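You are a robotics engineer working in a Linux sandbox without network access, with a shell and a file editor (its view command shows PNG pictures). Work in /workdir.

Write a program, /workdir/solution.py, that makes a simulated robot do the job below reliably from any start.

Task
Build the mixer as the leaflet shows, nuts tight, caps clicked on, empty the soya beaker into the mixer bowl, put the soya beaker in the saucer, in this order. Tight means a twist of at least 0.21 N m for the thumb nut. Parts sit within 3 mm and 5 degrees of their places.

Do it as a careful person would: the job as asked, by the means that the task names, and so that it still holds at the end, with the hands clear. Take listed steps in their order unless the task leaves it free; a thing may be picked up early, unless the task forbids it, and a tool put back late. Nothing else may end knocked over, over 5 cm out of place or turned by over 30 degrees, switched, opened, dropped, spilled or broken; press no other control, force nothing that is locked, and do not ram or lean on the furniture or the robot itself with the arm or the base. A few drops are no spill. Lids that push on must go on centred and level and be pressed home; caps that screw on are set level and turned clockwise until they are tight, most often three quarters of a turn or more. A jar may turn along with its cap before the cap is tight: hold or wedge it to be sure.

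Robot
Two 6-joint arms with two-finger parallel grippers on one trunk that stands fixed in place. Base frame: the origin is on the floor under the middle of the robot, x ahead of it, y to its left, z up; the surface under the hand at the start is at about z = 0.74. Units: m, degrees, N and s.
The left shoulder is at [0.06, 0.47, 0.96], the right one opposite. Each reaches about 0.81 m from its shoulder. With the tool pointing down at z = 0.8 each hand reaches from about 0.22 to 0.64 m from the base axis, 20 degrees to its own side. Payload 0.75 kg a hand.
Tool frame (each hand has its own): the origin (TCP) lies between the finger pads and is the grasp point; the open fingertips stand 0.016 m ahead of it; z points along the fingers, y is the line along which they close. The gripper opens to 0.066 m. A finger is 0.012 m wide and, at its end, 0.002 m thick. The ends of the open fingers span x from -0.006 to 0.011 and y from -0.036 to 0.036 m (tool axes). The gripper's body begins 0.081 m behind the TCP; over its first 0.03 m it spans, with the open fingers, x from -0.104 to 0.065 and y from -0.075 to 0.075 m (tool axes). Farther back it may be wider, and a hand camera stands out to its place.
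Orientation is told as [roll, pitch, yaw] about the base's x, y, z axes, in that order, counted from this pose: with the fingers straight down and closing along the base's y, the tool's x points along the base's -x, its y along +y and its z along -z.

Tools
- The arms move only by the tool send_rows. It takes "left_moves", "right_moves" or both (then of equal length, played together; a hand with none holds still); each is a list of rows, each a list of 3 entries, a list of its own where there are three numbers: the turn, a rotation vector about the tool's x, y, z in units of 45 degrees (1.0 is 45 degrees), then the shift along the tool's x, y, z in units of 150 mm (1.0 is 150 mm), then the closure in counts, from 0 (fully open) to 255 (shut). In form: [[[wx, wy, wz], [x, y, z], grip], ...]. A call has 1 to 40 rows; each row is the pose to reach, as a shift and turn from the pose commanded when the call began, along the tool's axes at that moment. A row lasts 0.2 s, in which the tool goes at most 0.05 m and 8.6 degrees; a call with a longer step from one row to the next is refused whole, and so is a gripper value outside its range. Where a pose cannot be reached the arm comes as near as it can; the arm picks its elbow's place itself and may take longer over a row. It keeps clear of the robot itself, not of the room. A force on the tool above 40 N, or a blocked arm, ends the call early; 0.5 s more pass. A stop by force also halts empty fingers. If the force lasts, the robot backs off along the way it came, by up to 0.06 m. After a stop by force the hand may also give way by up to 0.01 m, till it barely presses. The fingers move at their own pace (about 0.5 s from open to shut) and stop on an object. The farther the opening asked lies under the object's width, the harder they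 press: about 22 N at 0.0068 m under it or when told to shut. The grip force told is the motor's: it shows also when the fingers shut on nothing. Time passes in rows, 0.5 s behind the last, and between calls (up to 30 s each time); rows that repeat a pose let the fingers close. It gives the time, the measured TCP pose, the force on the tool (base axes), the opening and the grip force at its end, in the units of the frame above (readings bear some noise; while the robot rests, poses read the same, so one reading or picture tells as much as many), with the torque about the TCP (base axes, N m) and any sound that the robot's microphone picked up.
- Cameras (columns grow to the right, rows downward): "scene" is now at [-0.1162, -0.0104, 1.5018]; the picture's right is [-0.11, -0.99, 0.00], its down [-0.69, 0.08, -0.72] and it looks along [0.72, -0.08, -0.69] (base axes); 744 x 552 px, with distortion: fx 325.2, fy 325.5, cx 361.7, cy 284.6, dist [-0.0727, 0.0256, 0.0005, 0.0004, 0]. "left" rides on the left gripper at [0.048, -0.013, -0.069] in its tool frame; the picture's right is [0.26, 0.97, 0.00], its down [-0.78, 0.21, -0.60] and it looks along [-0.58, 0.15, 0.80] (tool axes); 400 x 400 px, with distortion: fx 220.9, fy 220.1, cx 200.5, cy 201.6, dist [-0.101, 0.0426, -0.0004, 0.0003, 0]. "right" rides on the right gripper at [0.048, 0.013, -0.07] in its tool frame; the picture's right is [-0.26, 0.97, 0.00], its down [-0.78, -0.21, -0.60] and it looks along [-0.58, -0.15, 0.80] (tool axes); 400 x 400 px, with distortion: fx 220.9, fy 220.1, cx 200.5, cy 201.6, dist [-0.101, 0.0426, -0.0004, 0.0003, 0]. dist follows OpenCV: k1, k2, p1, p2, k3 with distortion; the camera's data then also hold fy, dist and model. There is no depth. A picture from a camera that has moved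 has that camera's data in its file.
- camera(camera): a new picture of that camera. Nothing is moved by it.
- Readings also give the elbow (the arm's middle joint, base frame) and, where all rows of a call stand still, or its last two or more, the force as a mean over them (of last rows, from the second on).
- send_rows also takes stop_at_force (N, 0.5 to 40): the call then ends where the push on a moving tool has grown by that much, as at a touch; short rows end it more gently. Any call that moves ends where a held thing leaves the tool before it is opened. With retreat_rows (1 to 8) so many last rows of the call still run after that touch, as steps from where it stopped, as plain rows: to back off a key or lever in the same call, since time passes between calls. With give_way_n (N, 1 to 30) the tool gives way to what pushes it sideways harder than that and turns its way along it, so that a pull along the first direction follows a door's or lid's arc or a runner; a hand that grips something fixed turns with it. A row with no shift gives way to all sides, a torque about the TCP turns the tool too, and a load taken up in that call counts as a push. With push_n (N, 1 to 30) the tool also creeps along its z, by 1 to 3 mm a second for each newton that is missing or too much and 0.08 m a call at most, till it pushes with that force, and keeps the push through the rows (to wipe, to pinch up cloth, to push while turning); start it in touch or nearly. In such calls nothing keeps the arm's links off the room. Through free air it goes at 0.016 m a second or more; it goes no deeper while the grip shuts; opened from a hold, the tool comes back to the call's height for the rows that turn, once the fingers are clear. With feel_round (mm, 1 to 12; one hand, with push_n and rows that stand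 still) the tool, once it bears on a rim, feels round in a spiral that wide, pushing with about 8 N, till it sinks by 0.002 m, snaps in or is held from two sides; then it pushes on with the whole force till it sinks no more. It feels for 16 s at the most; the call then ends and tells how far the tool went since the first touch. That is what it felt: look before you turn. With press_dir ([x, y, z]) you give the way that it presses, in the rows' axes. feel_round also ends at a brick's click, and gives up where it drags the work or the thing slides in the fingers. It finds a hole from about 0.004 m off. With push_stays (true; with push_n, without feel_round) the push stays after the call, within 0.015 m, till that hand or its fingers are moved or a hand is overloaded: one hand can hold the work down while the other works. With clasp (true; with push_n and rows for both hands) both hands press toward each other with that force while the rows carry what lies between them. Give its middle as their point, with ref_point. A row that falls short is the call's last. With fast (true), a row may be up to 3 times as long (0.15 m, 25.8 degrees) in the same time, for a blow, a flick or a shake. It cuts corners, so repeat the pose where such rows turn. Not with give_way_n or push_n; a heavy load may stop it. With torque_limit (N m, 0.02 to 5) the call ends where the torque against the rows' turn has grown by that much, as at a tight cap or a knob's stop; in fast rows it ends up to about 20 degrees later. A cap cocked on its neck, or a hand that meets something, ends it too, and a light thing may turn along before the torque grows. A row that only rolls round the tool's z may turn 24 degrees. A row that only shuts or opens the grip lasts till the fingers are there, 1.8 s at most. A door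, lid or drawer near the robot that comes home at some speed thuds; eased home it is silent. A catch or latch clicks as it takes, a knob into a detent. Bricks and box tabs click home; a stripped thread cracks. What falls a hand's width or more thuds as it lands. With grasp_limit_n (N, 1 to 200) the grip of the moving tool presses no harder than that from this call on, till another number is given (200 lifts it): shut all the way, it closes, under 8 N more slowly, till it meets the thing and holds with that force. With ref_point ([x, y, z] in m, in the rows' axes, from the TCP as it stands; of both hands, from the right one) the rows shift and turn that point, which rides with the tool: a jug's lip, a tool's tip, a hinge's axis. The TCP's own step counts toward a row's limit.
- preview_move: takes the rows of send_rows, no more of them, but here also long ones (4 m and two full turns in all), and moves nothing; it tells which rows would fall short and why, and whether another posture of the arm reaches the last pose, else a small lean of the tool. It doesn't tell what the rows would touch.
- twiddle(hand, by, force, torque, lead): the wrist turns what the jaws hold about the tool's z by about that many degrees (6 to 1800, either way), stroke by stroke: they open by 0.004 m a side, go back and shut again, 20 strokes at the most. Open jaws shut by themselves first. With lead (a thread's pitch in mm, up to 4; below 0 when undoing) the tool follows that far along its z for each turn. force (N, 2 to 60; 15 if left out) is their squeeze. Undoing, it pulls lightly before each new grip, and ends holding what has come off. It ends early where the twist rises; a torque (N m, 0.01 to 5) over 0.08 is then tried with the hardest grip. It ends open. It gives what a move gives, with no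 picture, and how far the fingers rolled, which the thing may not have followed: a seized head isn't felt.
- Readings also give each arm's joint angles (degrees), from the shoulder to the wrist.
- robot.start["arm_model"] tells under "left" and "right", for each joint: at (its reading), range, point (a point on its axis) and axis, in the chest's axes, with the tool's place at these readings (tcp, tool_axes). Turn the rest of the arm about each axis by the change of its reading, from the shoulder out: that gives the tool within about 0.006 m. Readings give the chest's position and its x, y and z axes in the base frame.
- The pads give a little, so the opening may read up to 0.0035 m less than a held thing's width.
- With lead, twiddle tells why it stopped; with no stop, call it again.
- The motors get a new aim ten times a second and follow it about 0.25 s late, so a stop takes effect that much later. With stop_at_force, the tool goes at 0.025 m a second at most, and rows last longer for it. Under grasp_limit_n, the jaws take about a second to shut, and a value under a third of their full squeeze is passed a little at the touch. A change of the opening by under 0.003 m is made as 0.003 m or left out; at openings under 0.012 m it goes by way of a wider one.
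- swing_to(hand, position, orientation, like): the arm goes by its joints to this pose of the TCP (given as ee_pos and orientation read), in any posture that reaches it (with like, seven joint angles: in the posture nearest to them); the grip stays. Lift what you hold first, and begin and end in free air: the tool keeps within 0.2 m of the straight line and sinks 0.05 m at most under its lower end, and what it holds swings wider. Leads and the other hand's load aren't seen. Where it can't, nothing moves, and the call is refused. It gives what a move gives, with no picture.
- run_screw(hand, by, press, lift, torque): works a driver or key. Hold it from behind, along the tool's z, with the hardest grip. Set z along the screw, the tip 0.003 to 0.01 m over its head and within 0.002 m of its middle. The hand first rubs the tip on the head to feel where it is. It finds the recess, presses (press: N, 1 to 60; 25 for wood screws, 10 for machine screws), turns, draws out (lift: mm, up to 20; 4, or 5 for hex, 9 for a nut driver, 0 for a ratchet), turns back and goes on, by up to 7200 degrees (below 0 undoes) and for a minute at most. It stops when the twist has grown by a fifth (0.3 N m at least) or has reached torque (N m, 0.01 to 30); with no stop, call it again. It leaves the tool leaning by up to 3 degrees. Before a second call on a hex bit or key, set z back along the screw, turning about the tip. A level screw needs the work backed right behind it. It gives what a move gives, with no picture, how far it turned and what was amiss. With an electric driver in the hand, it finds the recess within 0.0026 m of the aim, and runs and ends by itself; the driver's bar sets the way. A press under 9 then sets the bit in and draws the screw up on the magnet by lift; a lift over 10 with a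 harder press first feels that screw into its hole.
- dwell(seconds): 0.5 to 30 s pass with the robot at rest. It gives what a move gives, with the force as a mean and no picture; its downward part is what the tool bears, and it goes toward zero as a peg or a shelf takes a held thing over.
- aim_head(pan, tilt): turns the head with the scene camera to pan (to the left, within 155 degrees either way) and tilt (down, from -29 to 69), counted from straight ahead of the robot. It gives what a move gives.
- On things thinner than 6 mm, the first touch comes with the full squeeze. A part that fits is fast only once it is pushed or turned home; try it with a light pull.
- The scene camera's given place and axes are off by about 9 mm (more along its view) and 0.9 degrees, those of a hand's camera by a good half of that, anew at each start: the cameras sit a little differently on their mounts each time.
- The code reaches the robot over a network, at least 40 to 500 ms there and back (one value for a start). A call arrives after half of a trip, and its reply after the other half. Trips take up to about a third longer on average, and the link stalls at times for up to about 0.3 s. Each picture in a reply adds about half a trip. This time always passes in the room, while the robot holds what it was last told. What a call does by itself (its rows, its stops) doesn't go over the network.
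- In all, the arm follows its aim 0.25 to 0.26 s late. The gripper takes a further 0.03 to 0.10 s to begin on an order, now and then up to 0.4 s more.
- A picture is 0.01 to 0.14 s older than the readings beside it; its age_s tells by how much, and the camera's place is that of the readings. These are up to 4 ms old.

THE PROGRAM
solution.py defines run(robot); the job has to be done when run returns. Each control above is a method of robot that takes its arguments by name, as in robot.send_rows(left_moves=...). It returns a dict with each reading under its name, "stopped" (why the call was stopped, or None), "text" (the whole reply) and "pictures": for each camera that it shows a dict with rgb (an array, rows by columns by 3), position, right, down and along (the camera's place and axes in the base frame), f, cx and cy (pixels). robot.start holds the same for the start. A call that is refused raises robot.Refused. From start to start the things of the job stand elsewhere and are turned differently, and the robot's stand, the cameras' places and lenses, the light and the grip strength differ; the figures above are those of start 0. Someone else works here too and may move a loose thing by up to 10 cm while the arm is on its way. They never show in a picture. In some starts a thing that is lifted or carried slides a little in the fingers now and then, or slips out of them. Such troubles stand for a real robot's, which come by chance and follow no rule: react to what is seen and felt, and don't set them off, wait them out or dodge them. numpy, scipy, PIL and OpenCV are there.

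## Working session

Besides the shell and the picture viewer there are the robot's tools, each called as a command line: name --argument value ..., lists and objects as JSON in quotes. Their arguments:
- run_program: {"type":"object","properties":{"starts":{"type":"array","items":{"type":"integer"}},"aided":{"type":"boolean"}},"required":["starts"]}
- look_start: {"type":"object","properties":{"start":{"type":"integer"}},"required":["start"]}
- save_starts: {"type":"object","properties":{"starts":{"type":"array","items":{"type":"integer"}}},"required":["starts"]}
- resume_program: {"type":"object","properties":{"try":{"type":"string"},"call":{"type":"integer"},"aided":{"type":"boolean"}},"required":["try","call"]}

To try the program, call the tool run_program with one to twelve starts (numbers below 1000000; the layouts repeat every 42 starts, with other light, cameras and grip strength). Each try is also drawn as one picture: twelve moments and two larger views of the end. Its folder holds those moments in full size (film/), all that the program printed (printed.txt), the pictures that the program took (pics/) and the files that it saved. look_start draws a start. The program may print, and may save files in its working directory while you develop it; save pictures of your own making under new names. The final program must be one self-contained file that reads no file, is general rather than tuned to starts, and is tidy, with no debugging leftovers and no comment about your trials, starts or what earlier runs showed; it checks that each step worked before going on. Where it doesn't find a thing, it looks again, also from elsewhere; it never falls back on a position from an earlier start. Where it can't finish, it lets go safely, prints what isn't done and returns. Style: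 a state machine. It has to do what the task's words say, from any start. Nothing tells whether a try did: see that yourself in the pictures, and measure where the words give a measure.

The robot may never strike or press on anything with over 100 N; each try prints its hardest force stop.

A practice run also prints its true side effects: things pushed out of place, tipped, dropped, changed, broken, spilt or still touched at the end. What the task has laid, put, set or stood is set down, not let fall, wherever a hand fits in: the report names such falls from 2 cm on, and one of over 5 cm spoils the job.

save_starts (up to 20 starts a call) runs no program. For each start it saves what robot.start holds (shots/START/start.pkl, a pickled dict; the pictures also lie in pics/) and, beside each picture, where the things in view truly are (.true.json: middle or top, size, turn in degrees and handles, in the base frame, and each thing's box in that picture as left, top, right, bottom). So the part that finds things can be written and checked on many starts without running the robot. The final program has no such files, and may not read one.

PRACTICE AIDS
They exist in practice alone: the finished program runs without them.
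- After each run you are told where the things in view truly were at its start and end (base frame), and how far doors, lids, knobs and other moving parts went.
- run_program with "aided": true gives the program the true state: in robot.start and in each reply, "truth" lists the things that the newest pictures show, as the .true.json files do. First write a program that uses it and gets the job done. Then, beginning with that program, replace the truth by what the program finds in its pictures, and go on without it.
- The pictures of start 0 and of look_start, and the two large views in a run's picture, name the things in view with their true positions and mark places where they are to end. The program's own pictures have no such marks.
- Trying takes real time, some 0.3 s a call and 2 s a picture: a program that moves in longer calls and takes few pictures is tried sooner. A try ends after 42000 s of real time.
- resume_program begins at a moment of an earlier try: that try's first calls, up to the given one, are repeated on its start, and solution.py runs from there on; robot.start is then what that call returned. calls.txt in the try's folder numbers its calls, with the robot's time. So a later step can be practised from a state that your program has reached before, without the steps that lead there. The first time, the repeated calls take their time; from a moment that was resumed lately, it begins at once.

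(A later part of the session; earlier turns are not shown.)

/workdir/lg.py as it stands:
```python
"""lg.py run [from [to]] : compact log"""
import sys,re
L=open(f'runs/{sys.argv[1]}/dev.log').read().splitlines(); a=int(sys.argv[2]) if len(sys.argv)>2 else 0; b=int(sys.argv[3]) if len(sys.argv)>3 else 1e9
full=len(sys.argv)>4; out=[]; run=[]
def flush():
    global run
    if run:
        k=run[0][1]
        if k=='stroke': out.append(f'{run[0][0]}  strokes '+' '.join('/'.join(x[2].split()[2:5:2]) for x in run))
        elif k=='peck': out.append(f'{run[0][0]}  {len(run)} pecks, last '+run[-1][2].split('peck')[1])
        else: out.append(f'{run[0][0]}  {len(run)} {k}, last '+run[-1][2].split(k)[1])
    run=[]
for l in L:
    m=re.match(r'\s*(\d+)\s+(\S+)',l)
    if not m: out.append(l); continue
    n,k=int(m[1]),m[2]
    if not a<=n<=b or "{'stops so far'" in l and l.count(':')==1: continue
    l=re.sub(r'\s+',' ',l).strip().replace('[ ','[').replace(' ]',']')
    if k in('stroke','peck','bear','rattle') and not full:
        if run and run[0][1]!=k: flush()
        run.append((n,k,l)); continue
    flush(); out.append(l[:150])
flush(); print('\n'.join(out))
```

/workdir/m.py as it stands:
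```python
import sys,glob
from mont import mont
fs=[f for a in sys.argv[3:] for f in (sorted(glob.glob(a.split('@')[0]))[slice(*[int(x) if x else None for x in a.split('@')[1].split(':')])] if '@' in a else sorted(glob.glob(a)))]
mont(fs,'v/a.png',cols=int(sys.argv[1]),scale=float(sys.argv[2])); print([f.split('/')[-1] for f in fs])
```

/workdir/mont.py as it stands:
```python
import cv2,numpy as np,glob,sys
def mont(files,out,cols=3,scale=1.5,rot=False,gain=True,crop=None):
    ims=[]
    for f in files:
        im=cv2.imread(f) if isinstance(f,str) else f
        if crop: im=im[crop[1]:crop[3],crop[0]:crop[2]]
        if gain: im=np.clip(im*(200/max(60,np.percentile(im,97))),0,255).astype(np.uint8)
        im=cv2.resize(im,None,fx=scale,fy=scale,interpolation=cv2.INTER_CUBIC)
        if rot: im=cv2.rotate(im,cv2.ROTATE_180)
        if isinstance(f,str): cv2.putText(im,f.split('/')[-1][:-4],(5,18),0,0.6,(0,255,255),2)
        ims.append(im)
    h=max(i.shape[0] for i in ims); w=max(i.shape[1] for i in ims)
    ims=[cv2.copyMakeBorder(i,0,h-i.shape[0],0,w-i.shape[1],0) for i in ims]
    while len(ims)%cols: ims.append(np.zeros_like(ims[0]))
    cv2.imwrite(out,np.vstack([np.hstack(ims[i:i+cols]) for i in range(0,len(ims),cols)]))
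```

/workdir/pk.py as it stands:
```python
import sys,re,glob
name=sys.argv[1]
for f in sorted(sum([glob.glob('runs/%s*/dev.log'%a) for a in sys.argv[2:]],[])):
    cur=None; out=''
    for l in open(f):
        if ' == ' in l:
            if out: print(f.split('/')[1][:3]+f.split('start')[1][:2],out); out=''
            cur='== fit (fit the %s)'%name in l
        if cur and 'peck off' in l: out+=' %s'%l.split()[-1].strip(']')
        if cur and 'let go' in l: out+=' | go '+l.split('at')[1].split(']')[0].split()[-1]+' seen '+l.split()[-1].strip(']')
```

```bash
cd /workdir && cat src/i_hand.py
```

```text
# ---------------------------------------------------------------------------
# The hands: looking, travelling, taking hold and letting go
# ---------------------------------------------------------------------------

PAD_X = 3 * MM
TIP = np.array([4, 0, 16]) * MM
VIEWING_TURNS = [rot_z(yaw * DEG) @ rot_y(lean * DEG) @ rot_x(tip * DEG) @ TOOL_DOWN
                 for yaw in range(0, 360, 15) for lean in range(-45, 61, 15) for tip in (0, -20, 20)]


def backed(T, distance):
    return T @ pose(p=(0, 0, -distance))


# A way to take a thing: the tool's pose in the thing's frame as it is held, and as the fingers come in.
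Grasp = namedtuple("Grasp", "held entry pinch lean")


def grasps(kind, T, rough=False):
    """The ways to pinch a thing that lies at T. Rough ones may also come in tipped to a side."""
    upright, back = T[:3, :3], inv(T)
    if not kind.period and abs(T[2, 2]) < 0.99:
        upright = upright @ rot_z(heading(T[2, :2]))
    for pinch in kind.pinches:
        y, point = upright @ pinch.closing, T[:3, 3] + upright @ pinch.point
        if pinch.rough <= rough and abs(y[2] - (pinch.closing[2] if abs(pinch.closing[2]) < 0.5 else 0)) < 0.12:
            down, pads = unit(y * y[2] - UP), pose(p=[-PAD_X, 0, -pinch.depth])
            for lean, tip in itertools.product(pinch.leans, (0, -11, 11) if pinch.rough else (0,)):
                z = down * np.cos(lean * DEG) + cross(y, down) * np.sin(lean * DEG)
                at = back @ pose(np.column_stack([cross(y, z), y, z]), point)
                yield Grasp(at @ pads, at @ pose(rot_x(tip * DEG)) @ pads, pinch, np.hypot(lean, 4 * tip))


class Hand(Arm):
    def __init__(self, robot, world, side):
        super().__init__(robot, world.estimator, side)
        self.world, self.parked = world, True
        self.home = pose(TOOL_DOWN, [0.33, -0.42 * self.sign, 1.08])

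    def wake(self):
        """Goes to its resting place and finds out how its camera is mounted."""
        self.swing(self.home)
        self.read(self.robot.dwell(seconds=1))
        self.camera = Camera(self)
        for gap in (0.066, 0.03, 0.066):
            self.set_grip(gap, 2)
            self.camera.calibrate()

    # Looking

    def look(self, *wanted, others=3):
        """Takes a picture and fits the wanted things in it, and the largest others. True if all wanted showed."""
        view = self.view = self.camera.shoot()
        sizes = {}
        for thing in self.world.things:
            if thing.known and thing not in wanted and not thing.held and thing.name != "leaflet":
                shown = view.pixels_of(apply(thing.pose, thing.shape.edges[::12, :3]))[1]
                sizes[thing] = shown.mean() * np.sqrt(thing.shape.radius) / norm(thing.middle - view.pose[:3, 3]) ** 2
        largest = [thing for thing in sorted(sizes, key=sizes.get, reverse=True)[:others] if sizes[thing] > 0.3]
        self.seen = {thing: observe(view, thing, thing in wanted) for thing in [*largest, *wanted]}
        return all(self.seen[thing] for thing in wanted)

    def viewpoints(self, point, distance, sight=-UP, high=False):
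        """Tool poses with their costs, best first, from which the camera sees a point, as nearly along sight
        as may be. High ones keep away from wherever a thing might stand."""
        ray = self.camera.local[:3, :3] @ unit([0, -0.15, 1])
        extras = np.array([0] if high else [0, 0.035, 0.08])
        poses = np.array([pose(R, point - R @ (self.camera.local[:3, 3] + ray * (distance + extra)))
                          for extra in extras for R in VIEWING_TURNS])
        costs = self.strain(poses) + (np.arccos(np.minimum(poses[:, :3, :3] @ ray @ sight, 1)) / (30 * DEG)) ** 2
        costs += 0.1 * np.abs(self.readings_for(poses) - self.q).sum(1) + 40 * extras.repeat(len(VIEWING_TURNS))
        if high:
            costs[(poses[:, 2, 3] < TABLE_Z + 0.19) | (poses[:, 0, 3] > 0.56)] = np.inf
        obstacles = self.world.obstacles()
        screens = [(thing.shape, inv(thing.pose)) for thing in self.world.standing()
                   if thing.shape.distance(apply(inv(thing.pose), [point]), 1.0) > 0]
        for k in np.argsort(costs)[:np.isfinite(costs).sum()]:
            eye = apply(poses[k], self.camera.local[:3, 3])
            hidden = not high and any(shape.hides(apply(back, eye), apply(back, [point + unit(eye - point) * 0.015]),
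                                                  4 * MM)[0] for shape, back in screens)
            if not hidden and self.clearance(obstacles, poses[k], self.OPENING) > 0.024:
                yield costs[k], poses[k]

    def peer(self, point, distance, sight=-UP, high=False, wanted=()):
        """Goes where the camera sees the point, and looks. Returns the view."""
        for _, T in itertools.islice(self.viewpoints(point, distance, sight, high), 15):
            if self.route(T):
                self.travel(T)
                if self.grip:
                    self.set_grip(self.OPENING)
                self.look(*wanted)
                return self.view
        raise NoViewpoint("the %s hand finds no place to look from" % self.side)

    def view_cost(self, T):
        """Grows as the camera sees the fingertips more from the side than from above."""
        sight = T[..., 2, :3] @ unit([-0.048, 0, 0.08])
        return (np.maximum(0, np.arccos(np.clip(-sight, -1, 1)) - 35 * DEG) / (25 * DEG)) ** 2

    # Travelling

    def clearance(self, obstacles, T, gap=None, load=True):
        shape = hand_shape(round((self.gap if gap is None else gap) / MM))
        least = obstacles.clearance(shape, T)
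        if T[0, 3] < 0.42 and T[2, 3] < 1.0:
            x, y, z = apply(self.chain(self.readings_for(T))[0], shape.cloud).T
            trunk = np.maximum(x - 0.178, z - 0.84)
            shoulder = np.maximum(np.hypot(x - 0.06, np.abs(y) - 0.47) - 0.12, z - 0.98)
            least = min(least, trunk.min(), shoulder.min())
        if T[2, 2] > -0.95 and T[2, 3] - T[2, 2] * self.HAND < TABLE_Z + 0.24:
            _, axes, points = self.chain(self.readings_for(T))
            forearm = pose(np.column_stack([cross(axes[1], axes[3]), axes[1], axes[3]]), points[3])
            least = min(least, obstacles.clearance(FOREARM, forearm))
        if self.held and load:
            least = min(least, obstacles.clearance(self.held.shape, T @ self.held.local))
        return least

    def keeps_clear(self, obstacles, path, margin):
        return all(self.clearance(obstacles, self.tool_at(q)) > margin for q in path)

    def way_up(self, obstacles, T, height):
        """Readings from T up to a height with room to spare; drawn back, in or off the wall if need be."""
        margin = min(5 * MM, self.clearance(obstacles, T) - MM)
        inward = unit((self.shoulder - T[:3, 3]) * [1, 1, 0])
        for back, pull, aside in ((0, 0, 0), (0, 0.02, 0), (0, 0.05, 0), (0, 0, 0.03), (0.035, 0, 0), (0, 0.09, 0),
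                                  (0.035, 0.05, 0), (0.02, 0, 0.06), (0, 0.15, 0)):
            foot = backed(T, back)
            top = pose(T[:3, :3], foot[:3, 3] + [0, aside, max(0, height - foot[2, 3])] + inward * pull)
            if self.solve(top, -2 * DEG) is not None and self.clearance(obstacles, top) > 0.022:
                legs = self.straight(foot, start=T), self.straight(top, start=foot)
                if all(legs) and self.keeps_clear(obstacles, legs[0] + legs[1], margin):
                    return [self.readings_for(T)] + legs[0] * (1 + bool(back)) + legs[1]
        return None

    def joint_ways(self, a, b):
        """Ways between two postures by the joints: the direct one, then some that swerve from the wall."""
        for swerve in np.outer([0, 10 * DEG, 20 * DEG], np.eye(6)[0]):
            corners, path = [a, a + swerve, b + swerve, b], []
            for p, q in zip(corners, corners[1:]):
                count = int(np.ceil(np.abs((q - p) * [0.6, 0.6, 0.5, 0.25, 0.25, 0.15]).max() / 0.02))
                path += [p + (q - p) * (k + 1) / count for k in range(count)]
            yield path + [b]

    def level_ways(self, A, B):
        """Ways between two tool poses on which a vessel stays level, turning either way round."""
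        gap = B[:3, :3] @ A[:3, :3].T
        yaw = np.arctan2(gap[1, 0] - gap[0, 1], gap[0, 0] + gap[1, 1])
        rest = rot_log(rot_z(-yaw) @ gap)
        for bulge, turn in itertools.product((0, 0.08, -0.08, 0.16, 0.24), (yaw, yaw - np.copysign(2 * np.pi, yaw))):
            shares = np.linspace(0, 1, 2 + int(max(norm((B - A)[:3, 3]) + 2 * abs(bulge), 0.2 * abs(turn)) / 0.02))
            poses = np.array([pose(rot_z(turn * s) @ rot_exp(rest * s) @ A[:3, :3], (A + (B - A) * s)[:3, 3]) for s in shares])
            poses[:, :2, 3] += unit(poses[:, :2, 3] - self.shoulder[:2]) * bulge * np.sin(np.pi * shares)[:, None]
            path = self.readings_for(poses)
            if ((path > self.LOWEST - 2 * DEG) & (path < self.HIGHEST + 2 * DEG)).all() and (
                    np.abs(np.diff(path, axis=0)).max() < 25 * DEG):
                yield list(path[1:])

    def route(self, goal):
        """Legs of readings that lead clear of everything to goal, or None."""
        start, obstacles = self.pose, self.world.obstacles()
        gap = pose_gap(goal, start)
        if norm(gap[:3]) + 0.15 * norm(gap[3:]) < 0.09:
            path = self.straight(goal, 0.012)
            margin = min(8 * MM, self.clearance(obstacles, start) - MM, self.clearance(obstacles, goal) - MM)
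            if path and self.keeps_clear(obstacles, path, margin):
                return [path]
        ends = []
        for height in np.arange(min(start[2, 3], goal[2, 3]), 1.16, 0.025):
            up = self.way_up(obstacles, start, height)
            down = up and self.way_up(obstacles, goal, height)
            if down:
                level = self.held and self.held.kind.vessel
                ways = self.level_ways(*map(self.tool_at, (up[-1], down[-1]))) if level else self.joint_ways(up[-1], down[-1])
                ends.append((up, ways, down))
                across = next(ways, None)
                if across and self.keeps_clear(obstacles, across, 0.02):
                    return [up[1:], across, down[-2::-1]]
        for up, ways, down in ends:
            for across in ways:
                if self.keeps_clear(obstacles, across, 0.018):
                    return [up[1:], across, down[-2::-1]]
        return None

    def park(self):
        if not self.parked:
            self.travel(self.home)
            self.parked = True

    def travel(self, goal):
        """Goes clear of everything to goal. The other hand makes way first."""
        self.other.park()
        self.parked = False
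        legs = self.route(goal) if self.solve(goal) is not None else None
        if legs is None:
            raise Setback("no clear way for the %s hand" % self.side)
        stride = 1 if self.held and self.held.name == "beaker" else 2
        self.follow([q for leg in legs for q in leg[stride - 1:-1:stride] + leg[-1:] * 2])
        self.check()

    def check(self):
        """Raises a setback if the last move was cut short or the load is gone."""
        if self.held and self.gap < self.held_gap - max(3 * MM, 0.2 * self.held_gap):
            thing, self.held = self.held, None
            thing.lose()
            raise Setback("the %s slipped out of the fingers" % thing.name)
        if self.stopped:
            raise Setback("the %s arm was stopped: %s" % (self.side, self.stopped))

    # Taking hold and letting go

    def access(self, T, pinch, around, everything):
        """The opening, the way back and the room on either side of a finger with which the tool can come in to T."""
        def room(extra, P=T, obstacles=around):
            return self.clearance(obstacles, P, min(self.OPENING, pinch.width + extra), False)

        extras = np.array([8, 6] if pinch.width == HUB_WALL * MM else [20, 15, 11, 8, 6]) * MM
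        for extra in extras if room(extras[-1]) > 0.8 * MM else []:
            side = min(room(extra, raised(T, 4 * MM)), extra / 2)
            if side < min(4.5 * MM, extra / 2 - 0.5 * MM) and extra > extras[-1] or room(extra) < 0.8 * MM:
                continue
            for distance in (0.02, 0.04, 0.06, 0.08, 0.1):
                above = backed(T, distance)
                if self.solve(above) is None or room(extra, above) < 3 * MM:
                    break
                if distance > 0.03 and room(extra, above, everything) > extra / 2:
                    return min(self.OPENING, pinch.width + extra), distance, side
        return None

    def take(self, thing, grasp):
        """Closes the fingers on the thing, and tells the filter where that leaves it in the hand."""
        pinch = self.pinch = grasp.pinch
        self.set_grip(0, 2)
        if abs(self.gap - pinch.width) > 4.5 * MM:
            self.set_grip(min(pinch.width + 12 * MM, self.OPENING), 2)
            thing.known = not thing.loose
            raise Setback("the fingers did not close on the %s as meant" % thing.name)
        local, R = inv(self.pose) @ thing.pose, inv(grasp.held)[:3, :3]
        if not thing.kind.period and not pinch.closing[2]:
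            R = rot_between(R[:, 2], local[:3, 2] * [1, 0, 1]) @ R
        point = apply(grasp.held, [PAD_X, 0, pinch.depth])
        A = np.eye(6)
        A[:3, 3:] = skew(R @ point)
        thing.reset(self, pose(R, apply(local, point) * [1, 0, 1] - R @ point),
                    A @ variances([1.5, 0.5, 1.5], [1.5, 2.5, 1.5]) @ A.T)
        self.held, self.held_gap, self.taken_at = thing, self.gap, thing.pose

    def let_go(self):
        thing, self.held = self.held, None
        thing.attach(self.estimator)
        self.set_grip(min(self.pinch.width + (7 if self.pinch.width == HUB_WALL * MM else 12) * MM, self.OPENING), 2)

    def lift(self, height):
        """Goes straight up, drawing in toward the shoulder where the reach asks for it."""
        inward = unit((self.shoulder - self.pose[:3, 3]) * [1, 1, 0])
        goals = (nudged(self.pose, np.r_[UP + inward * share, 0, 0, 0] * height) for share in (0, 0.2, 0.5, 1))
        self.move(next((goal for goal in goals if self.straight(goal)), self.pose), 0.012)

    def withdraw(self, distance=0.035):
        """Draws the open fingers back along themselves."""
        if self.straight(backed(self.pose, distance)):
            self.move(backed(self.pose, distance), 0.012)
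        else:
            self.lift(distance)
```

```bash
cd /workdir && cat src/d_parts.py | sed -n 1,190p; python pk.py "bridge" 05 06 2>/dev/null | tail -40
```

```text
# ---------------------------------------------------------------------------
# The shapes of the hand and of the things of the job (millimetres)
# ---------------------------------------------------------------------------

POST_X, POST_TOP, PLATE_TOP, CRANK_PIN_X, HUB_WALL = 125, 137, 12, 70, 11.6
QUARTERS = [rot_z(k * np.pi / 2) for k in range(4)]


def add_fingers(shape, gap_mm):
    """Both fingers in the tool frame; only the edges near the tips are exact."""
    tip = [(9.0, 0, 16), (-0.9, 0, 16), (9.0, 1.7, 16), (-0.9, 1.7, 16)]
    waist = [(16.8, 4.9, -30), (-17.2, 4.5, -30), (18.1, 22.1, -30), (-13, 22.1, -30)]
    knuckle = [(x, y, z) for x, z in ((17.5, -34), (23, -39), (25, -47), (23, -56), (16, -66), (-8, -40))
               for y in (0.1 * (16 - z), 42)]
    root = [(x, y, z) for x, z in ((16, -28), (-16.5, -28), (-28, -56), (-28, -85), (16, -85))
            for y in (0.1 * (16 - z), 21)]
    for side in (1, -1):
        for points, material in ((tip + waist, "black"), (knuckle, None), (root, None)):
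            shape.hull([(x, side * (y + gap_mm / 2), z) for x, y, z in points], material)
    return shape


def finger_shape(gap):
    return add_fingers(Shape(0.5), gap / MM).finish()


@functools.cache
def hand_shape(gap_mm):
    """The fingers, and with some margin the camera, the gripper's body and the wrist."""
    shape = add_fingers(Shape(8.0), gap_mm)
    shape.box((30, 72), (-40, 40), (-110, -60), None)
    shape.box((-108, 70), (-80, 80), (-135, -76), None)
    shape.box((-55, 55), (-55, 55), (-240, -130), None)
    return shape.finish()


def stand_shape():
    shape = Shape(1.5).box((-145, 145), (-75, 75), (2.2, 12.5), "green", bevel=2.0)
    ring = [(62.7, 11.5), (62.7, 17.5), (58, 17.5), (53.5, 12.5), (0, 12.5)]
    shape.turned(ring, "green", creases=(1, 2, 3), solid=False)
    for x in (-POST_X, POST_X):
        shape.disc(3.9, PLATE_TOP, POST_TOP, "steel", chamfer=(1, 2), x=x)
    return shape.finish()


def bowl_shape():
    wall = [(0, 0), (55.5, 0), (69, 18), (77.7, 36), (83.2, 54), (88, 72.5), (0, 72.5)]
    shape = Shape(1.5).turned(wall, "steel", creases=(5,), hollow=True).hole(86.4, 72.5, "steel")
    shape.turned([(66, 16), (58.5, 6), (0, 6)], "steel", creases=(1,), solid=False)
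    return shape.turned([(3.6, 6), (3.6, 16), (2.6, 20), (0, 20)], "steel", solid=False).finish()


def paddle_shape():
    shape = Shape(0.8).disc(11, 0, 30.5, "white", chamfer=(1, 1))
    blade = np.array([(x, y, z) for y in (-1.45, 1.45) for x, z in ((5, 1), (49, 1), (57, 23.7), (5, 23.7))])
    for R in QUARTERS:
        shape.hull(blade @ R.T, "white")
    shape.disc(6, 30, 106, "steel", chamfer=(1, 1))
    shape.box((-4.1, 4.1), (-4.1, 4.1), (105.5, 122), "steel", creases=True)
    return shape.disc(3.3, 121.5, 133, "steel", chamfer=(1, 2)).finish()


def sleeve_shape():
    return Shape(1.0).disc(9.8, 0, 95, "black").hole(4.4, 95, "black").hole(4.4, 0, "black", -1).finish()


def bridge_shape():
    shape = Shape(1.0).box((-POST_X, POST_X), (-14, 14), (0, 10), "green")
    shape.disc(20.9, 0, 10, "green").hole(10.6, 10, "green")
    for x in (-POST_X, POST_X):
        shape.disc(14, 0, 10, "green", x=x).hole(4.5, 10, "green", x=x)
    return shape.finish()


def bush_shape():
    shape = Shape(0.7).disc(9.9, 0, 10.5, "white", bevel=1.0).disc(15, 10, 20, "white", bevel=0.7, creases=(2,))
    return shape.hole(6.4, 20, "white").hole(6.4, 0, "white", -1).finish()


def nut_shape():
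    shape = Shape(0.7).disc(13.7, 3.5, 14, "brass", bevel=1.0).disc(7.7, 0, 4, "brass", bevel=0.5, creases=(1,))
    return shape.hole(4.1, 14, "brass").hole(4.1, 0, "brass", -1).finish()


def crank_shape():
    shape = Shape(0.8).box((-12, 12), (-12, 12), (0, 12), "steel", creases=True, bevel=0.3)
    shape.box((11, 79), (-7.8, 7.8), (0, 11.7), "steel", creases=True, bevel=1.0)
    shape.disc(3.7, 11.5, 34, "steel", chamfer=(1, 2.5), x=CRANK_PIN_X)
    return shape.square_hole(4.5, 12, "steel").finish()


def cap_shape(radius, height, material):
    return Shape(0.6).disc(radius, 0, height, material, chamfer=(2, 2)).hole(3.4, 0, material, -1).finish()


def beaker_shape():
    return Shape(1.0).turned([(0, 0), (23.7, 0), (27.9, 85), (0, 85)], "orange", creases=(2,), hollow=True).finish()


def saucer_shape():
    a = np.linspace(0, np.pi / 2, 5)
    corner = np.vstack([np.column_stack([23.4 + r * np.cos(a), 23.4 + r * np.sin(a), z + 0 * a])
                        for r, z in ((21.3, 0), (24, 11.5))])
    return Shape(1.0).hull(np.vstack([corner @ R.T for R in QUARTERS]), "blue").finish()


def board_shape():
    return Shape(1.5).box((-105, 105), (-55, 55), (0.5, 8), "wood").finish()


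def leaflet_shape():
    wedge = [(x, y, z) for x, z in ((-90, 0), (100, 0), (45, 266)) for y in (-200, 200)]
    return Shape(3.0).hull(wedge, "white").finish()


# ---------------------------------------------------------------------------
# What is known of each kind of thing
# ---------------------------------------------------------------------------

# A place to pinch: the point and the closing line on the thing, the width there, how far ahead of the
# TCP the point is to lie, the leans of the tool about the closing line, and whether it will do only for
# shifting the thing about the table.
Pinch = namedtuple("Pinch", "point closing width depth leans rough", defaults=[False])
ALL_ROUND = range(0, 360, 15)
ANY_LEAN = (0, -15, 15, -30, 30, -38, 38, -45, 45, -53, 53)
ACROSS = (90, 270)


def pinches(point, width, depth, headings=ALL_ROUND, leans=ANY_LEAN, rough=False):
    return [Pinch(np.array(point) * MM, rot_z(h * DEG)[:, 0], width * MM, depth * MM, leans, rough) for h in headings]


def low_pinches(x, z, width, headings=ALL_ROUND):
    """For a flat thing: a leaning tool takes it higher up, to keep the fingertips off the table."""
    return pinches((x, 0, z), width, 19 - z, headings, ANY_LEAN[:3]) + pinches((x, 0, 9), width, 12, headings, ANY_LEAN[3:])


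def end_pinches(length, depth):
    """By the two ends, for a short thing that lies on its side."""
    return [Pinch(UP * length / 2 * MM, UP * side, length * MM, depth * MM, ANY_LEAN, True) for side in (1, -1)]


def rim_pinches():
    """One finger inside the bowl's slanting wall and one outside."""
    return [Pinch(R @ [83 * MM, 0, 57 * MM], R @ unit([18.5, 0, -5]) * side, 2 * MM, 6 * MM, (0, -20, 20, -35, 35))
            for R in (rot_z(h * DEG) for h in ALL_ROUND) for side in (1, -1)]


class Kind:
    """period: the turn about its z after which it looks the same (0 if it is round)."""

    def __init__(self, shape, material, period, pinches=(), topples=False, vessel=False):
        self.shape, self.material, self.period = shape, material, period * DEG
        self.pinches, self.topples, self.vessel = pinches, topples, vessel

    def alike(self, T):
        """The poses in which it looks the same as at T."""
        return [T @ pose(rot_z(a)) for a in np.arange(0, 2 * np.pi - 0.01, self.period or 15 * DEG)]


KINDS = {
    "stand": Kind(stand_shape(), "green", 180),
    "board": Kind(board_shape(), "wood", 180),
    "saucer": Kind(saucer_shape(), "blue", 90),
    "beaker": Kind(beaker_shape(), "orange", 0, pinches((0, 0, 70), 54.5, 4, leans=ANY_LEAN + (-61, 61, -68, 68)), vessel=True),
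    "bridge": Kind(bridge_shape(), "green", 180,
                   pinches((0, 0, 5), 42, 13, ACROSS + (75, 105, 255, 285, 62, 118, 242, 298), (0, -12, 12, -24, 24)) +
                   [pinch for y in (-15, 15) for pinch in pinches((0, y, 5), HUB_WALL, 13, ACROSS, ANY_LEAN[:5], True)]),
    "leaflet": Kind(leaflet_shape(), "white", 360),
    "bowl": Kind(bowl_shape(), "steel", 0, rim_pinches(), vessel=True),
    "sleeve": Kind(sleeve_shape(), "black", 0, pinches((0, 0, 78), 19.6, 2) + pinches((0, 0, 62), 19.6, 2) +
                   pinches((0, 0, 62), 19.6, 11, ACROSS), True),
    "nut": Kind(nut_shape(), "brass", 0, low_pinches(0, 9, 27.5) + end_pinches(14, 10) +
                pinches((0, 0, 5.5), 27.5, 12, rough=True), True),
    "crank cap": Kind(cap_shape(10.6, 38, "red"), "red", 0, pinches((0, 0, 24), 21.2, 10) + end_pinches(38, 11), True),
    "shaft cap": Kind(cap_shape(9, 16, "black"), "black", 0, pinches((0, 0, 9), 18, 11) + end_pinches(16, 11) +
                      pinches((0, 0, 7), 18, 12, rough=True), True),
    "paddle": Kind(paddle_shape(), "white", 90, pinches((0, 0, 96), 12, 2)),
    "crank": Kind(crank_shape(), "steel", 360,
                  low_pinches(0, 7, 24, ACROSS) + low_pinches(24, 7, 15.6, ACROSS) +
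                  pinches((CRANK_PIN_X, 0, 23), 7.4, 9, rough=True)),
    "bush": Kind(bush_shape(), "white", 0, pinches((0, 0, 15.5), 30, 12) + end_pinches(20, 10) +
                 pinches((0, 0, 12), 30, 13, rough=True), True),
}
FOREARM = Shape(8.0).box((-38, 38), (-45, 45), (-300, 30), "black").finish()
PEG = Shape().disc(4.5, 0, 20, "wood").finish()
ELBOW_ROOM = Shape(8.0).disc(110, 0, 1, "wood").finish()
BARE_POST = Shape().disc(4, 0, POST_TOP, "steel").finish()
MIXER = (Shape().box((-145, 145), (-75, 75), (0, 13), "green").disc(88, 13, 87, "steel")
         .box((-139, 139), (-15, 15), (13, 137), "green").box((-82, 82), (-15, 15), (137, 180), "steel").finish())
05171  23.3 | go -3.2 seen 
05176  27.5  27.3 27.5 27.3  | go -0.2 seen -0.5
05485  22.6 | go -1. seen 0.1
05488  27.2 26.7  27.3 27.1 19.3 | go -0.7 seen -0.3
05489  27.7 27.8 19.2 | go 0.6 seen 
05494   27.1 27.1  | go -0.3 seen -0.3
06216  22.8 | go -1.2 seen -0.2
0628/  28.3 21.4 | go 0. seen 0.2
06312  23.1 | go -0.1 seen 0.3
06319  27.7 27.2 27.5 27.6 27.4 27.5 27.7 27.4 27.6 27.9 27.5 22.6 | go 13.4 seen 12.9
06325    26.1 26.2 26.1 26.7 26.5 18.3 | go -1.2 seen -0.9
0634/  20.5 | go -0.4 seen 
```

```bash
cd /workdir && cat pk.py tr.py; cat dev/aid.py
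```

```text
import sys,re,glob
name=sys.argv[1]
for f in sorted(sum([glob.glob('runs/%s*/dev.log'%a) for a in sys.argv[2:]],[])):
    cur=None; out=''
    for l in open(f):
        if ' == ' in l:
            if out: print(f.split('/')[1][:3]+f.split('start')[1][:2],out); out=''
            cur='== fit (fit the %s)'%name in l
        if cur and 'peck off' in l: out+=' %s'%l.split()[-1].strip(']')
        if cur and 'let go' in l: out+=' | go '+l.split('at')[1].split(']')[0].split()[-1]+' seen '+l.split()[-1].strip(']')
"""tr.py run n0 n1 thing[:parent] ... : estimate relative to a reference thing, and the truth"""
exec(open('/workdir/dev/lib.py').read())
L=pickle.load(open(f'runs/{sys.argv[1]}/looks.pkl','rb')); a,b=int(sys.argv[2]),int(sys.argv[3]); step=int(os.environ.get('S',1))
f=lambda v:'[%s]'%' '.join('%.1f'%x for x in v)
def tru(l,n,near):
    c=[t for t in l['truth'] or [] if NAMES.get(t['name'])==n and 'centre' in t]
    return min(c,key=lambda t:norm(np.array(t['centre'])-near)) if c else None
for l in [l for l in L if a<=l['n']<=b][::step]:
    out='%d'%l['n']
    for arg in sys.argv[4:]:
        n,ref=(arg.replace('_',' ').split(':')+['stand'])[:2]; R=[e for e in l['est'] if e[0]==ref][0][1]; rm=apply(R,KINDS[ref].shape.centre); tr=tru(l,ref,rm)
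        es=[e for e in l['est'] if e[0]==n]
        if not es: continue
        e=min(es,key=lambda e:norm(e[1][:3,3]-rm)-e[2]); P=apply(e[1],KINDS[n].shape.corners); m=apply(e[1],KINDS[n].shape.centre); t=tru(l,n,m)
        out+=' | %s%s %s tilt%s yaw%.0f'%(n,'*'*e[2],f((m-rm)*1e3),f(e[1][:2,2]/DEG),heading(e[1][:,0])/DEG)
        if t and tr: out+=' T%s t%d y%d'%(f((np.array(t['centre'])-tr['centre'])*1e3),t['tilt'],t['yaw'])
    print(out,''.join(n[0].upper() if ok else n[0] for n,ok in l['seen'] if ok is not None))
import pickle,os,io,time,sys,traceback
np.set_printoptions(precision=1,suppress=True,linewidth=200)
NAMES={'mixer stand':'stand','mixer bowl':'bowl','mixer paddle':'paddle','mixer bridge':'bridge','long sleeve':'sleeve','shaft bush':'bush','mixer crank':'crank','thumb nut':'nut','shaft cap':'shaft cap','crank cap':'crank cap','soya beaker':'beaker','saucer':'saucer','peg board':'board'}
RESUME=None; UNTIL=None
class Spy:
    def __init__(self,robot): self.r=robot; self.start=robot.start; self.Refused=robot.Refused; self.n=0; self.t=0; self.last=None; self.truth=None
    def __getattr__(self,name):
        f=getattr(self.r,name)
        def g(**k):
            self.n+=1; r=f(**k); self.t=r.get('t',self.t)
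            if name!='camera': self.last=r
            else: self.truth=r.get('truth')
            ex={a:b for a,b in r.items() if not a.startswith(('left','right','chest','head','stop')) and a not in('t','text','truth','pictures') and b}
            if ex: log('   ++',str(ex)[:200])
            if r.get('stopped') and 'torque_limit' not in k: log('   !!',r['stopped'][11:90])
            return r
        return g
SPY=None; LOGF=None
def log(*a): print('%5d'%SPY.n,*a,file=LOGF,flush=True)
def save(name,obj):
    class P(pickle.Pickler):
        def persistent_id(s,o):
            if o is SPY: return 'robot'
            if isinstance(o,Picture): return 'pic'
            if isinstance(o,type) and globals().get(o.__name__) is o and o.__module__==Spy.__module__: return 'c:'+o.__name__
            if isinstance(o,Shape): return 's:'+next(n for n,x in shapes().items() if x is o)
    with open(f'ck/{name}.pkl','wb') as f: P(f).dump((SPY.n,obj))
def shapes(): return {**{n:k.shape for n,k in KINDS.items()},'PEG':PEG,'MIXER':MIXER,'ER':ELBOW_ROOM}
def load(path):
    class U(pickle.Unpickler):
        def persistent_load(s,i): return SPY if i=='robot' else None if i=='pic' else shapes()[i[2:]] if i[0]=='s' else globals()[i[2:]]
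    SPY.n,obj=U(open(path,'rb')).load()
    for t in obj.world.things: t.__dict__.setdefault('stubborn',0)
    for t in obj.world.things: t.__dict__.setdefault('home',None)
    for t in obj.steps:
        t.__dict__.setdefault('presses',0)
        if 'checks' not in t.__dict__:
            t.checks=0
            if t.name=='crank': t.seat=t.seat._replace(proud=3.5*MM)
            if t.seated:
                d=t.done; t.confirm(2 if t.name=='bowl' else 1.2,10 if t.name=='crank' else 1.2); t.done=d
                if t.name=='bush': obj.steps[1].guide_by(t)
    for t in obj.hands: t.__dict__.setdefault('clicked',False)
    obj.world.__dict__.setdefault('blocked',[])
    return obj
def show(view,things,name):
    z=2; im=np.clip(view.level*np.array([200,180,150])*0.9,0,255).astype(np.uint8)[:,:,::-1]; im=cv2.resize(np.ascontiguousarray(im),None,fx=z,fy=z,interpolation=cv2.INTER_CUBIC)
    for t,ok in things.items():
        c=Contour(view,t.shape,inv(view.pose)@t.pose,blockers_for(t,view.pose))
        for u,v in np.round((c.pixels[::2]+.5)*z-.5).astype(int): im[v:v+2,u:u+2]=(255,0,255) if ok else (0,0,255)
    cv2.putText(im,name,(5,25),0,.9,(0,255,255),2); cv2.imwrite('look/'+name+'.jpg',im)
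def wrapped(owner,name):
    def deco(f):
        old=getattr(owner,name) if owner else globals()[name]
        new=lambda *a,**k:f(old,*a,**k)
        setattr(owner,name,new) if owner else globals().__setitem__(name,new)
    return deco
LOOKLOG=[]; FITS={}
@wrapped(Fit,'__init__')
def _(old,self,picture,shape,*a,**k):
    old(self,picture,shape,*a,**k); FITS[id(shape)]=max(FITS.get(id(shape),0),self.support)
@wrapped(Hand,'look')
def _(old,self,*w,**k):
    FITS.clear(); r=old(self,*w,**k); show(self.view,self.seen,'%04d'%SPY.n); v=self.view
    LOOKLOG.append(dict(n=SPY.n,side=self.side,q=v.q,gap=v.gap,cam=v.pose,key=int(v.rgb.astype(np.int64).sum()),tc=v.rgb[9,9]/np.maximum(v.level[9,9],1e-9),wanted=[t.name for t in w],seen=[(t.name,ok) for t,ok in self.seen.items()],truth=SPY.truth,est=[(t.name,t.pose,t.held) for t in self.world.things if t.known]))
    bad=['%s:%s %.2f'%(t.name,ok,FITS.get(id(t.shape),0)) for t,ok in self.seen.items() if ok is False or (not ok and t in w)]
    if bad: log('   look',*bad)
    return r
@wrapped(None,'pick_up')
def _(old,thing,plan):
    log('  pick',thing.name,plan.hand.side,'cost %.1f lean %d w %.0f'%(plan.cost,plan.grasp.lean,plan.grasp.pinch.width*1e3),thing.middle*1e3,'->',plan.target[:3,3]*1e3); old(thing,plan); log('   gap %.1f'%(plan.hand.gap*1e3),'in hand',(thing.local-inv(plan.grasp.held))[:3,3]*1e3,'turn',pose_gap(thing.local,inv(plan.grasp.held))[3:]/DEG)
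@wrapped(None,'pull')
def _(old,hand,stand,drag,grasp):
    p0=place_of(stand.pose); old(hand,stand,drag,grasp); log('  pull',hand.side,drag.end,round(drag.turn/DEG),'creep'*bool(drag.creep),p0*[1e3,1e3,57.3],'want',drag.places[-1]*[1e3,1e3,57.3],'guess',place_of(stand.pose)*[1e3,1e3,57.3])
@wrapped(None,'drag')
def _(old,thing,plan):
    log('  drag',thing.name,plan.hand.side,thing.pose[:3,3]*1e3,'->',plan.target[:3,3]*1e3); old(thing,plan)
@wrapped(None,'find')
def _(old,thing,*a,**k):
    r=old(thing,*a,**k)
    if not r or thing.merit<.7 or JOB.surveys>1 or len(a)>1: log('  find',thing.name,r,'%.2f'%thing.merit,thing.middle*1e3)
    return r
@wrapped(None,'make_out')
def _(old,thing,views):
    r=old(thing,views); show(views[-1],{thing:r},'%04dm'%SPY.n); log('  make_out',thing.name,r,'%.2f'%thing.merit,'axis',thing.pose[:3,2]*10); return r
def at(F): return F.place*1e3
Fitting.pecked=lambda F,entry:log('   peck off',F.offset[:2]*1e3,'at',at(F))
@wrapped(Fitting,'rattle')
def _(old,F,*a,**k): h=F.height; old(F,*a,**k); log('   rattle %.1f'%(h*1e3),at(F))
@wrapped(Fitting,'let_go')
def _(old,F):
    a=at(F); r=old(F); log('   let go at',a,'seen',r,(F.thing.local-F.seat.local)[:3,3]*1e3); return r
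@wrapped(Arm,'bear')
def _(old,h,q,force,point):
    r=old(h,q,force,point); log('    bear',force,'at',apply(h.pose,point)*1e3,'read',h.force,'gap %.1f'%(h.gap*1e3)); return r
@wrapped(Arm,'send')
def _(old,h,c,**o):
    q=h.q[5]; r=old(h,c,**o)
    if 'torque_limit' in o: log('    stroke %.0f twist %.2f gap %.1f'%((h.q[5]-q)/DEG,h.twist,h.gap*1e3),h.stopped and h.stopped[:30] or '')
    return r
@wrapped(Arm,'relax')
def _(old,h,*a):
    if h.twist<-.25: log('    final twist %.2f'%h.twist)
    return old(h,*a)
def run(robot):
    global SPY,LOGF,JOB
    SPY=Spy(robot); LOGF=open('dev.log','w'); os.makedirs('ck',exist_ok=True); os.makedirs('look',exist_ok=True)
    if RESUME: JOB=job=load(RESUME); state=job.choose
    else: JOB=job=Job(SPY); state=job.wake
    try:
        while state:
            if state.__name__=='choose': save('%04d'%SPY.n,job)
            else: log('== %s'%state.__name__,'(%s)'%(job.left_to_do() or [''])[0],'t %.0f'%SPY.t,*[place_of(job.stand.pose)*[1e3,1e3,57.3]]*(state.__name__=='walk_stand'))
            if UNTIL and UNTIL(job,state): break
            try: state=state()
            except (Setback,robot.Refused) as e:
                log('SETBACK',e,'/'.join(f.name for f in traceback.extract_tb(e.__traceback__)[1:] if f.name not in('<lambda>','_')))
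                job.setbacks[job.left_to_do()[:1]]+=1; state=job.recover if job.setbacks[job.left_to_do()[:1]]<min(MOST_SETBACKS,6) else job.give_up
    except Exception: log(traceback.format_exc()); print('CRASH')
    pickle.dump(LOOKLOG,open('looks.pkl','wb'))
    log('stand',place_of(job.stand.pose)*[1e3,1e3,57.3],'t %.0f'%SPY.t,'setbacks',sum(job.setbacks.values()))
```

```bash
cd /workdir && python lg.py 063_start19 351 470 full | cut -c1-150 | head -50; S=2 python tr.py 063_start19 360 460 bridge sleeve
```

```text
351 == fetch (fit the bridge) t 707
351 pick bridge right cost 0.1 lean 0 w 42 [465.2 -576.3 745.] -> [434.1 -156. 849.7]
362 gap 41.2 in hand [0.8 0.3 -0.1] turn [0.3 -0. -0.]
362 == fit (fit the bridge) t 726
379 peck off [0. 0.] at [0.4 0.8 27.7]
386 peck off [0. 0.] at [0. -0.1 27.2]
391 peck off [1.4 0.] at [1.3 -0.6 27.5]
397 peck off [-1.4 0.] at [-0.8 -1.3 27.6]
403 peck off [0.7 1.2] at [0.5 3.1 27.4]
408 peck off [-0.7 -1.2] at [0.1 -1.8 27.5]
411 peck off [-0.7 1.2] at [-1.7 0.5 27.7]
418 peck off [0.7 -1.2] at [1. 0.7 27.4]
424 peck off [0. 0.] at [0.1 1.4 27.6]
431 peck off [2.2 1.2] at [-0.2 1.4 27.9]
435 peck off [-2.4 0.6] at [-1.8 -1.3 27.5]
440 peck off [1.3 -2.2] at [2.3 -2.6 22.6]
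445 rattle 18.4 [2.3 0.1 14.5]
450 rattle 13.8 [1.8 1.7 13.8]
455 rattle 14.4 [1.3 -0.1 13.8]
460 rattle 14.0 [1. -0.4 13.6]
465 rattle 13.6 [1.2 2.2 13.6]
470 rattle 13.7 [1.4 2.6 13.4]
362 | bridge* [30.4 -418.6 -32.5] tilt[-0.0 0.1] yaw180 T[34.0 -417.0 -30.0] t0 y0 | sleeve [-97.6 78.6 -9.1] tilt[-0.1 -0.3] yaw141 T[-97.0 78.0 -7.0] t0 y-33 BB
367 | bridge* [-1.4 1.3 110.8] tilt[-0.3 -0.3] yaw-39 T[0.0 2.0 113.0] t0 y141 | sleeve [-97.3 78.9 -9.1] tilt[-0.1 -0.3] yaw141 T[-97.0 78.0 -7.0] t0 y-33 PBBSB
374 | bridge* [1.5 3.3 77.4] tilt[0.0 -0.3] yaw-39 T[2.0 5.0 79.0] t0 y140 | sleeve [-97.1 79.1 -9.0] tilt[-0.1 -0.2] yaw141 T[-97.0 78.0 -7.0] t0 y-33 PBBSB
393 | bridge* [0.9 0.5 72.9] tilt[0.7 0.4] yaw-39 T[2.0 2.0 75.0] t1 y141 | sleeve [-97.1 79.1 -9.0] tilt[-0.1 -0.3] yaw141 T[-97.0 78.0 -7.0] t0 y-33 PBBSB
413 | bridge* [-0.7 3.2 77.0] tilt[0.1 -0.1] yaw-40 T[0.0 5.0 79.0] t0 y140 | sleeve [-97.0 79.2 -9.0] tilt[-0.1 -0.3] yaw140 T[-97.0 78.0 -7.0] t0 y-33 PBBSB
437 | bridge* [-1.2 2.2 78.0] tilt[-0.0 -0.0] yaw-39 T[-1.0 4.0 79.0] t0 y141 | sleeve [-97.0 79.2 -9.0] tilt[-0.1 -0.3] yaw140 T[-97.0 78.0 -7.0] t0 y-33 PBBSB
```

```bash
cd /workdir && ls runs/063_start19/look | awk -F. '$1+0>=365 && $1+0<=460' | tr '\n' ' '
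```

```text
0365.jpg 0367.jpg 0369.jpg 0374.jpg 0381.jpg 0393.jpg 0405.jpg 0413.jpg 0426.jpg 0437.jpg 
```

```bash
cd /workdir && python m.py 3 0.7 runs/063_start19/look/{0365,0367,0369,0374,0393,0437}.jpg
```

```text
['0365.jpg', '0367.jpg', '0369.jpg', '0374.jpg', '0393.jpg', '0437.jpg']
```

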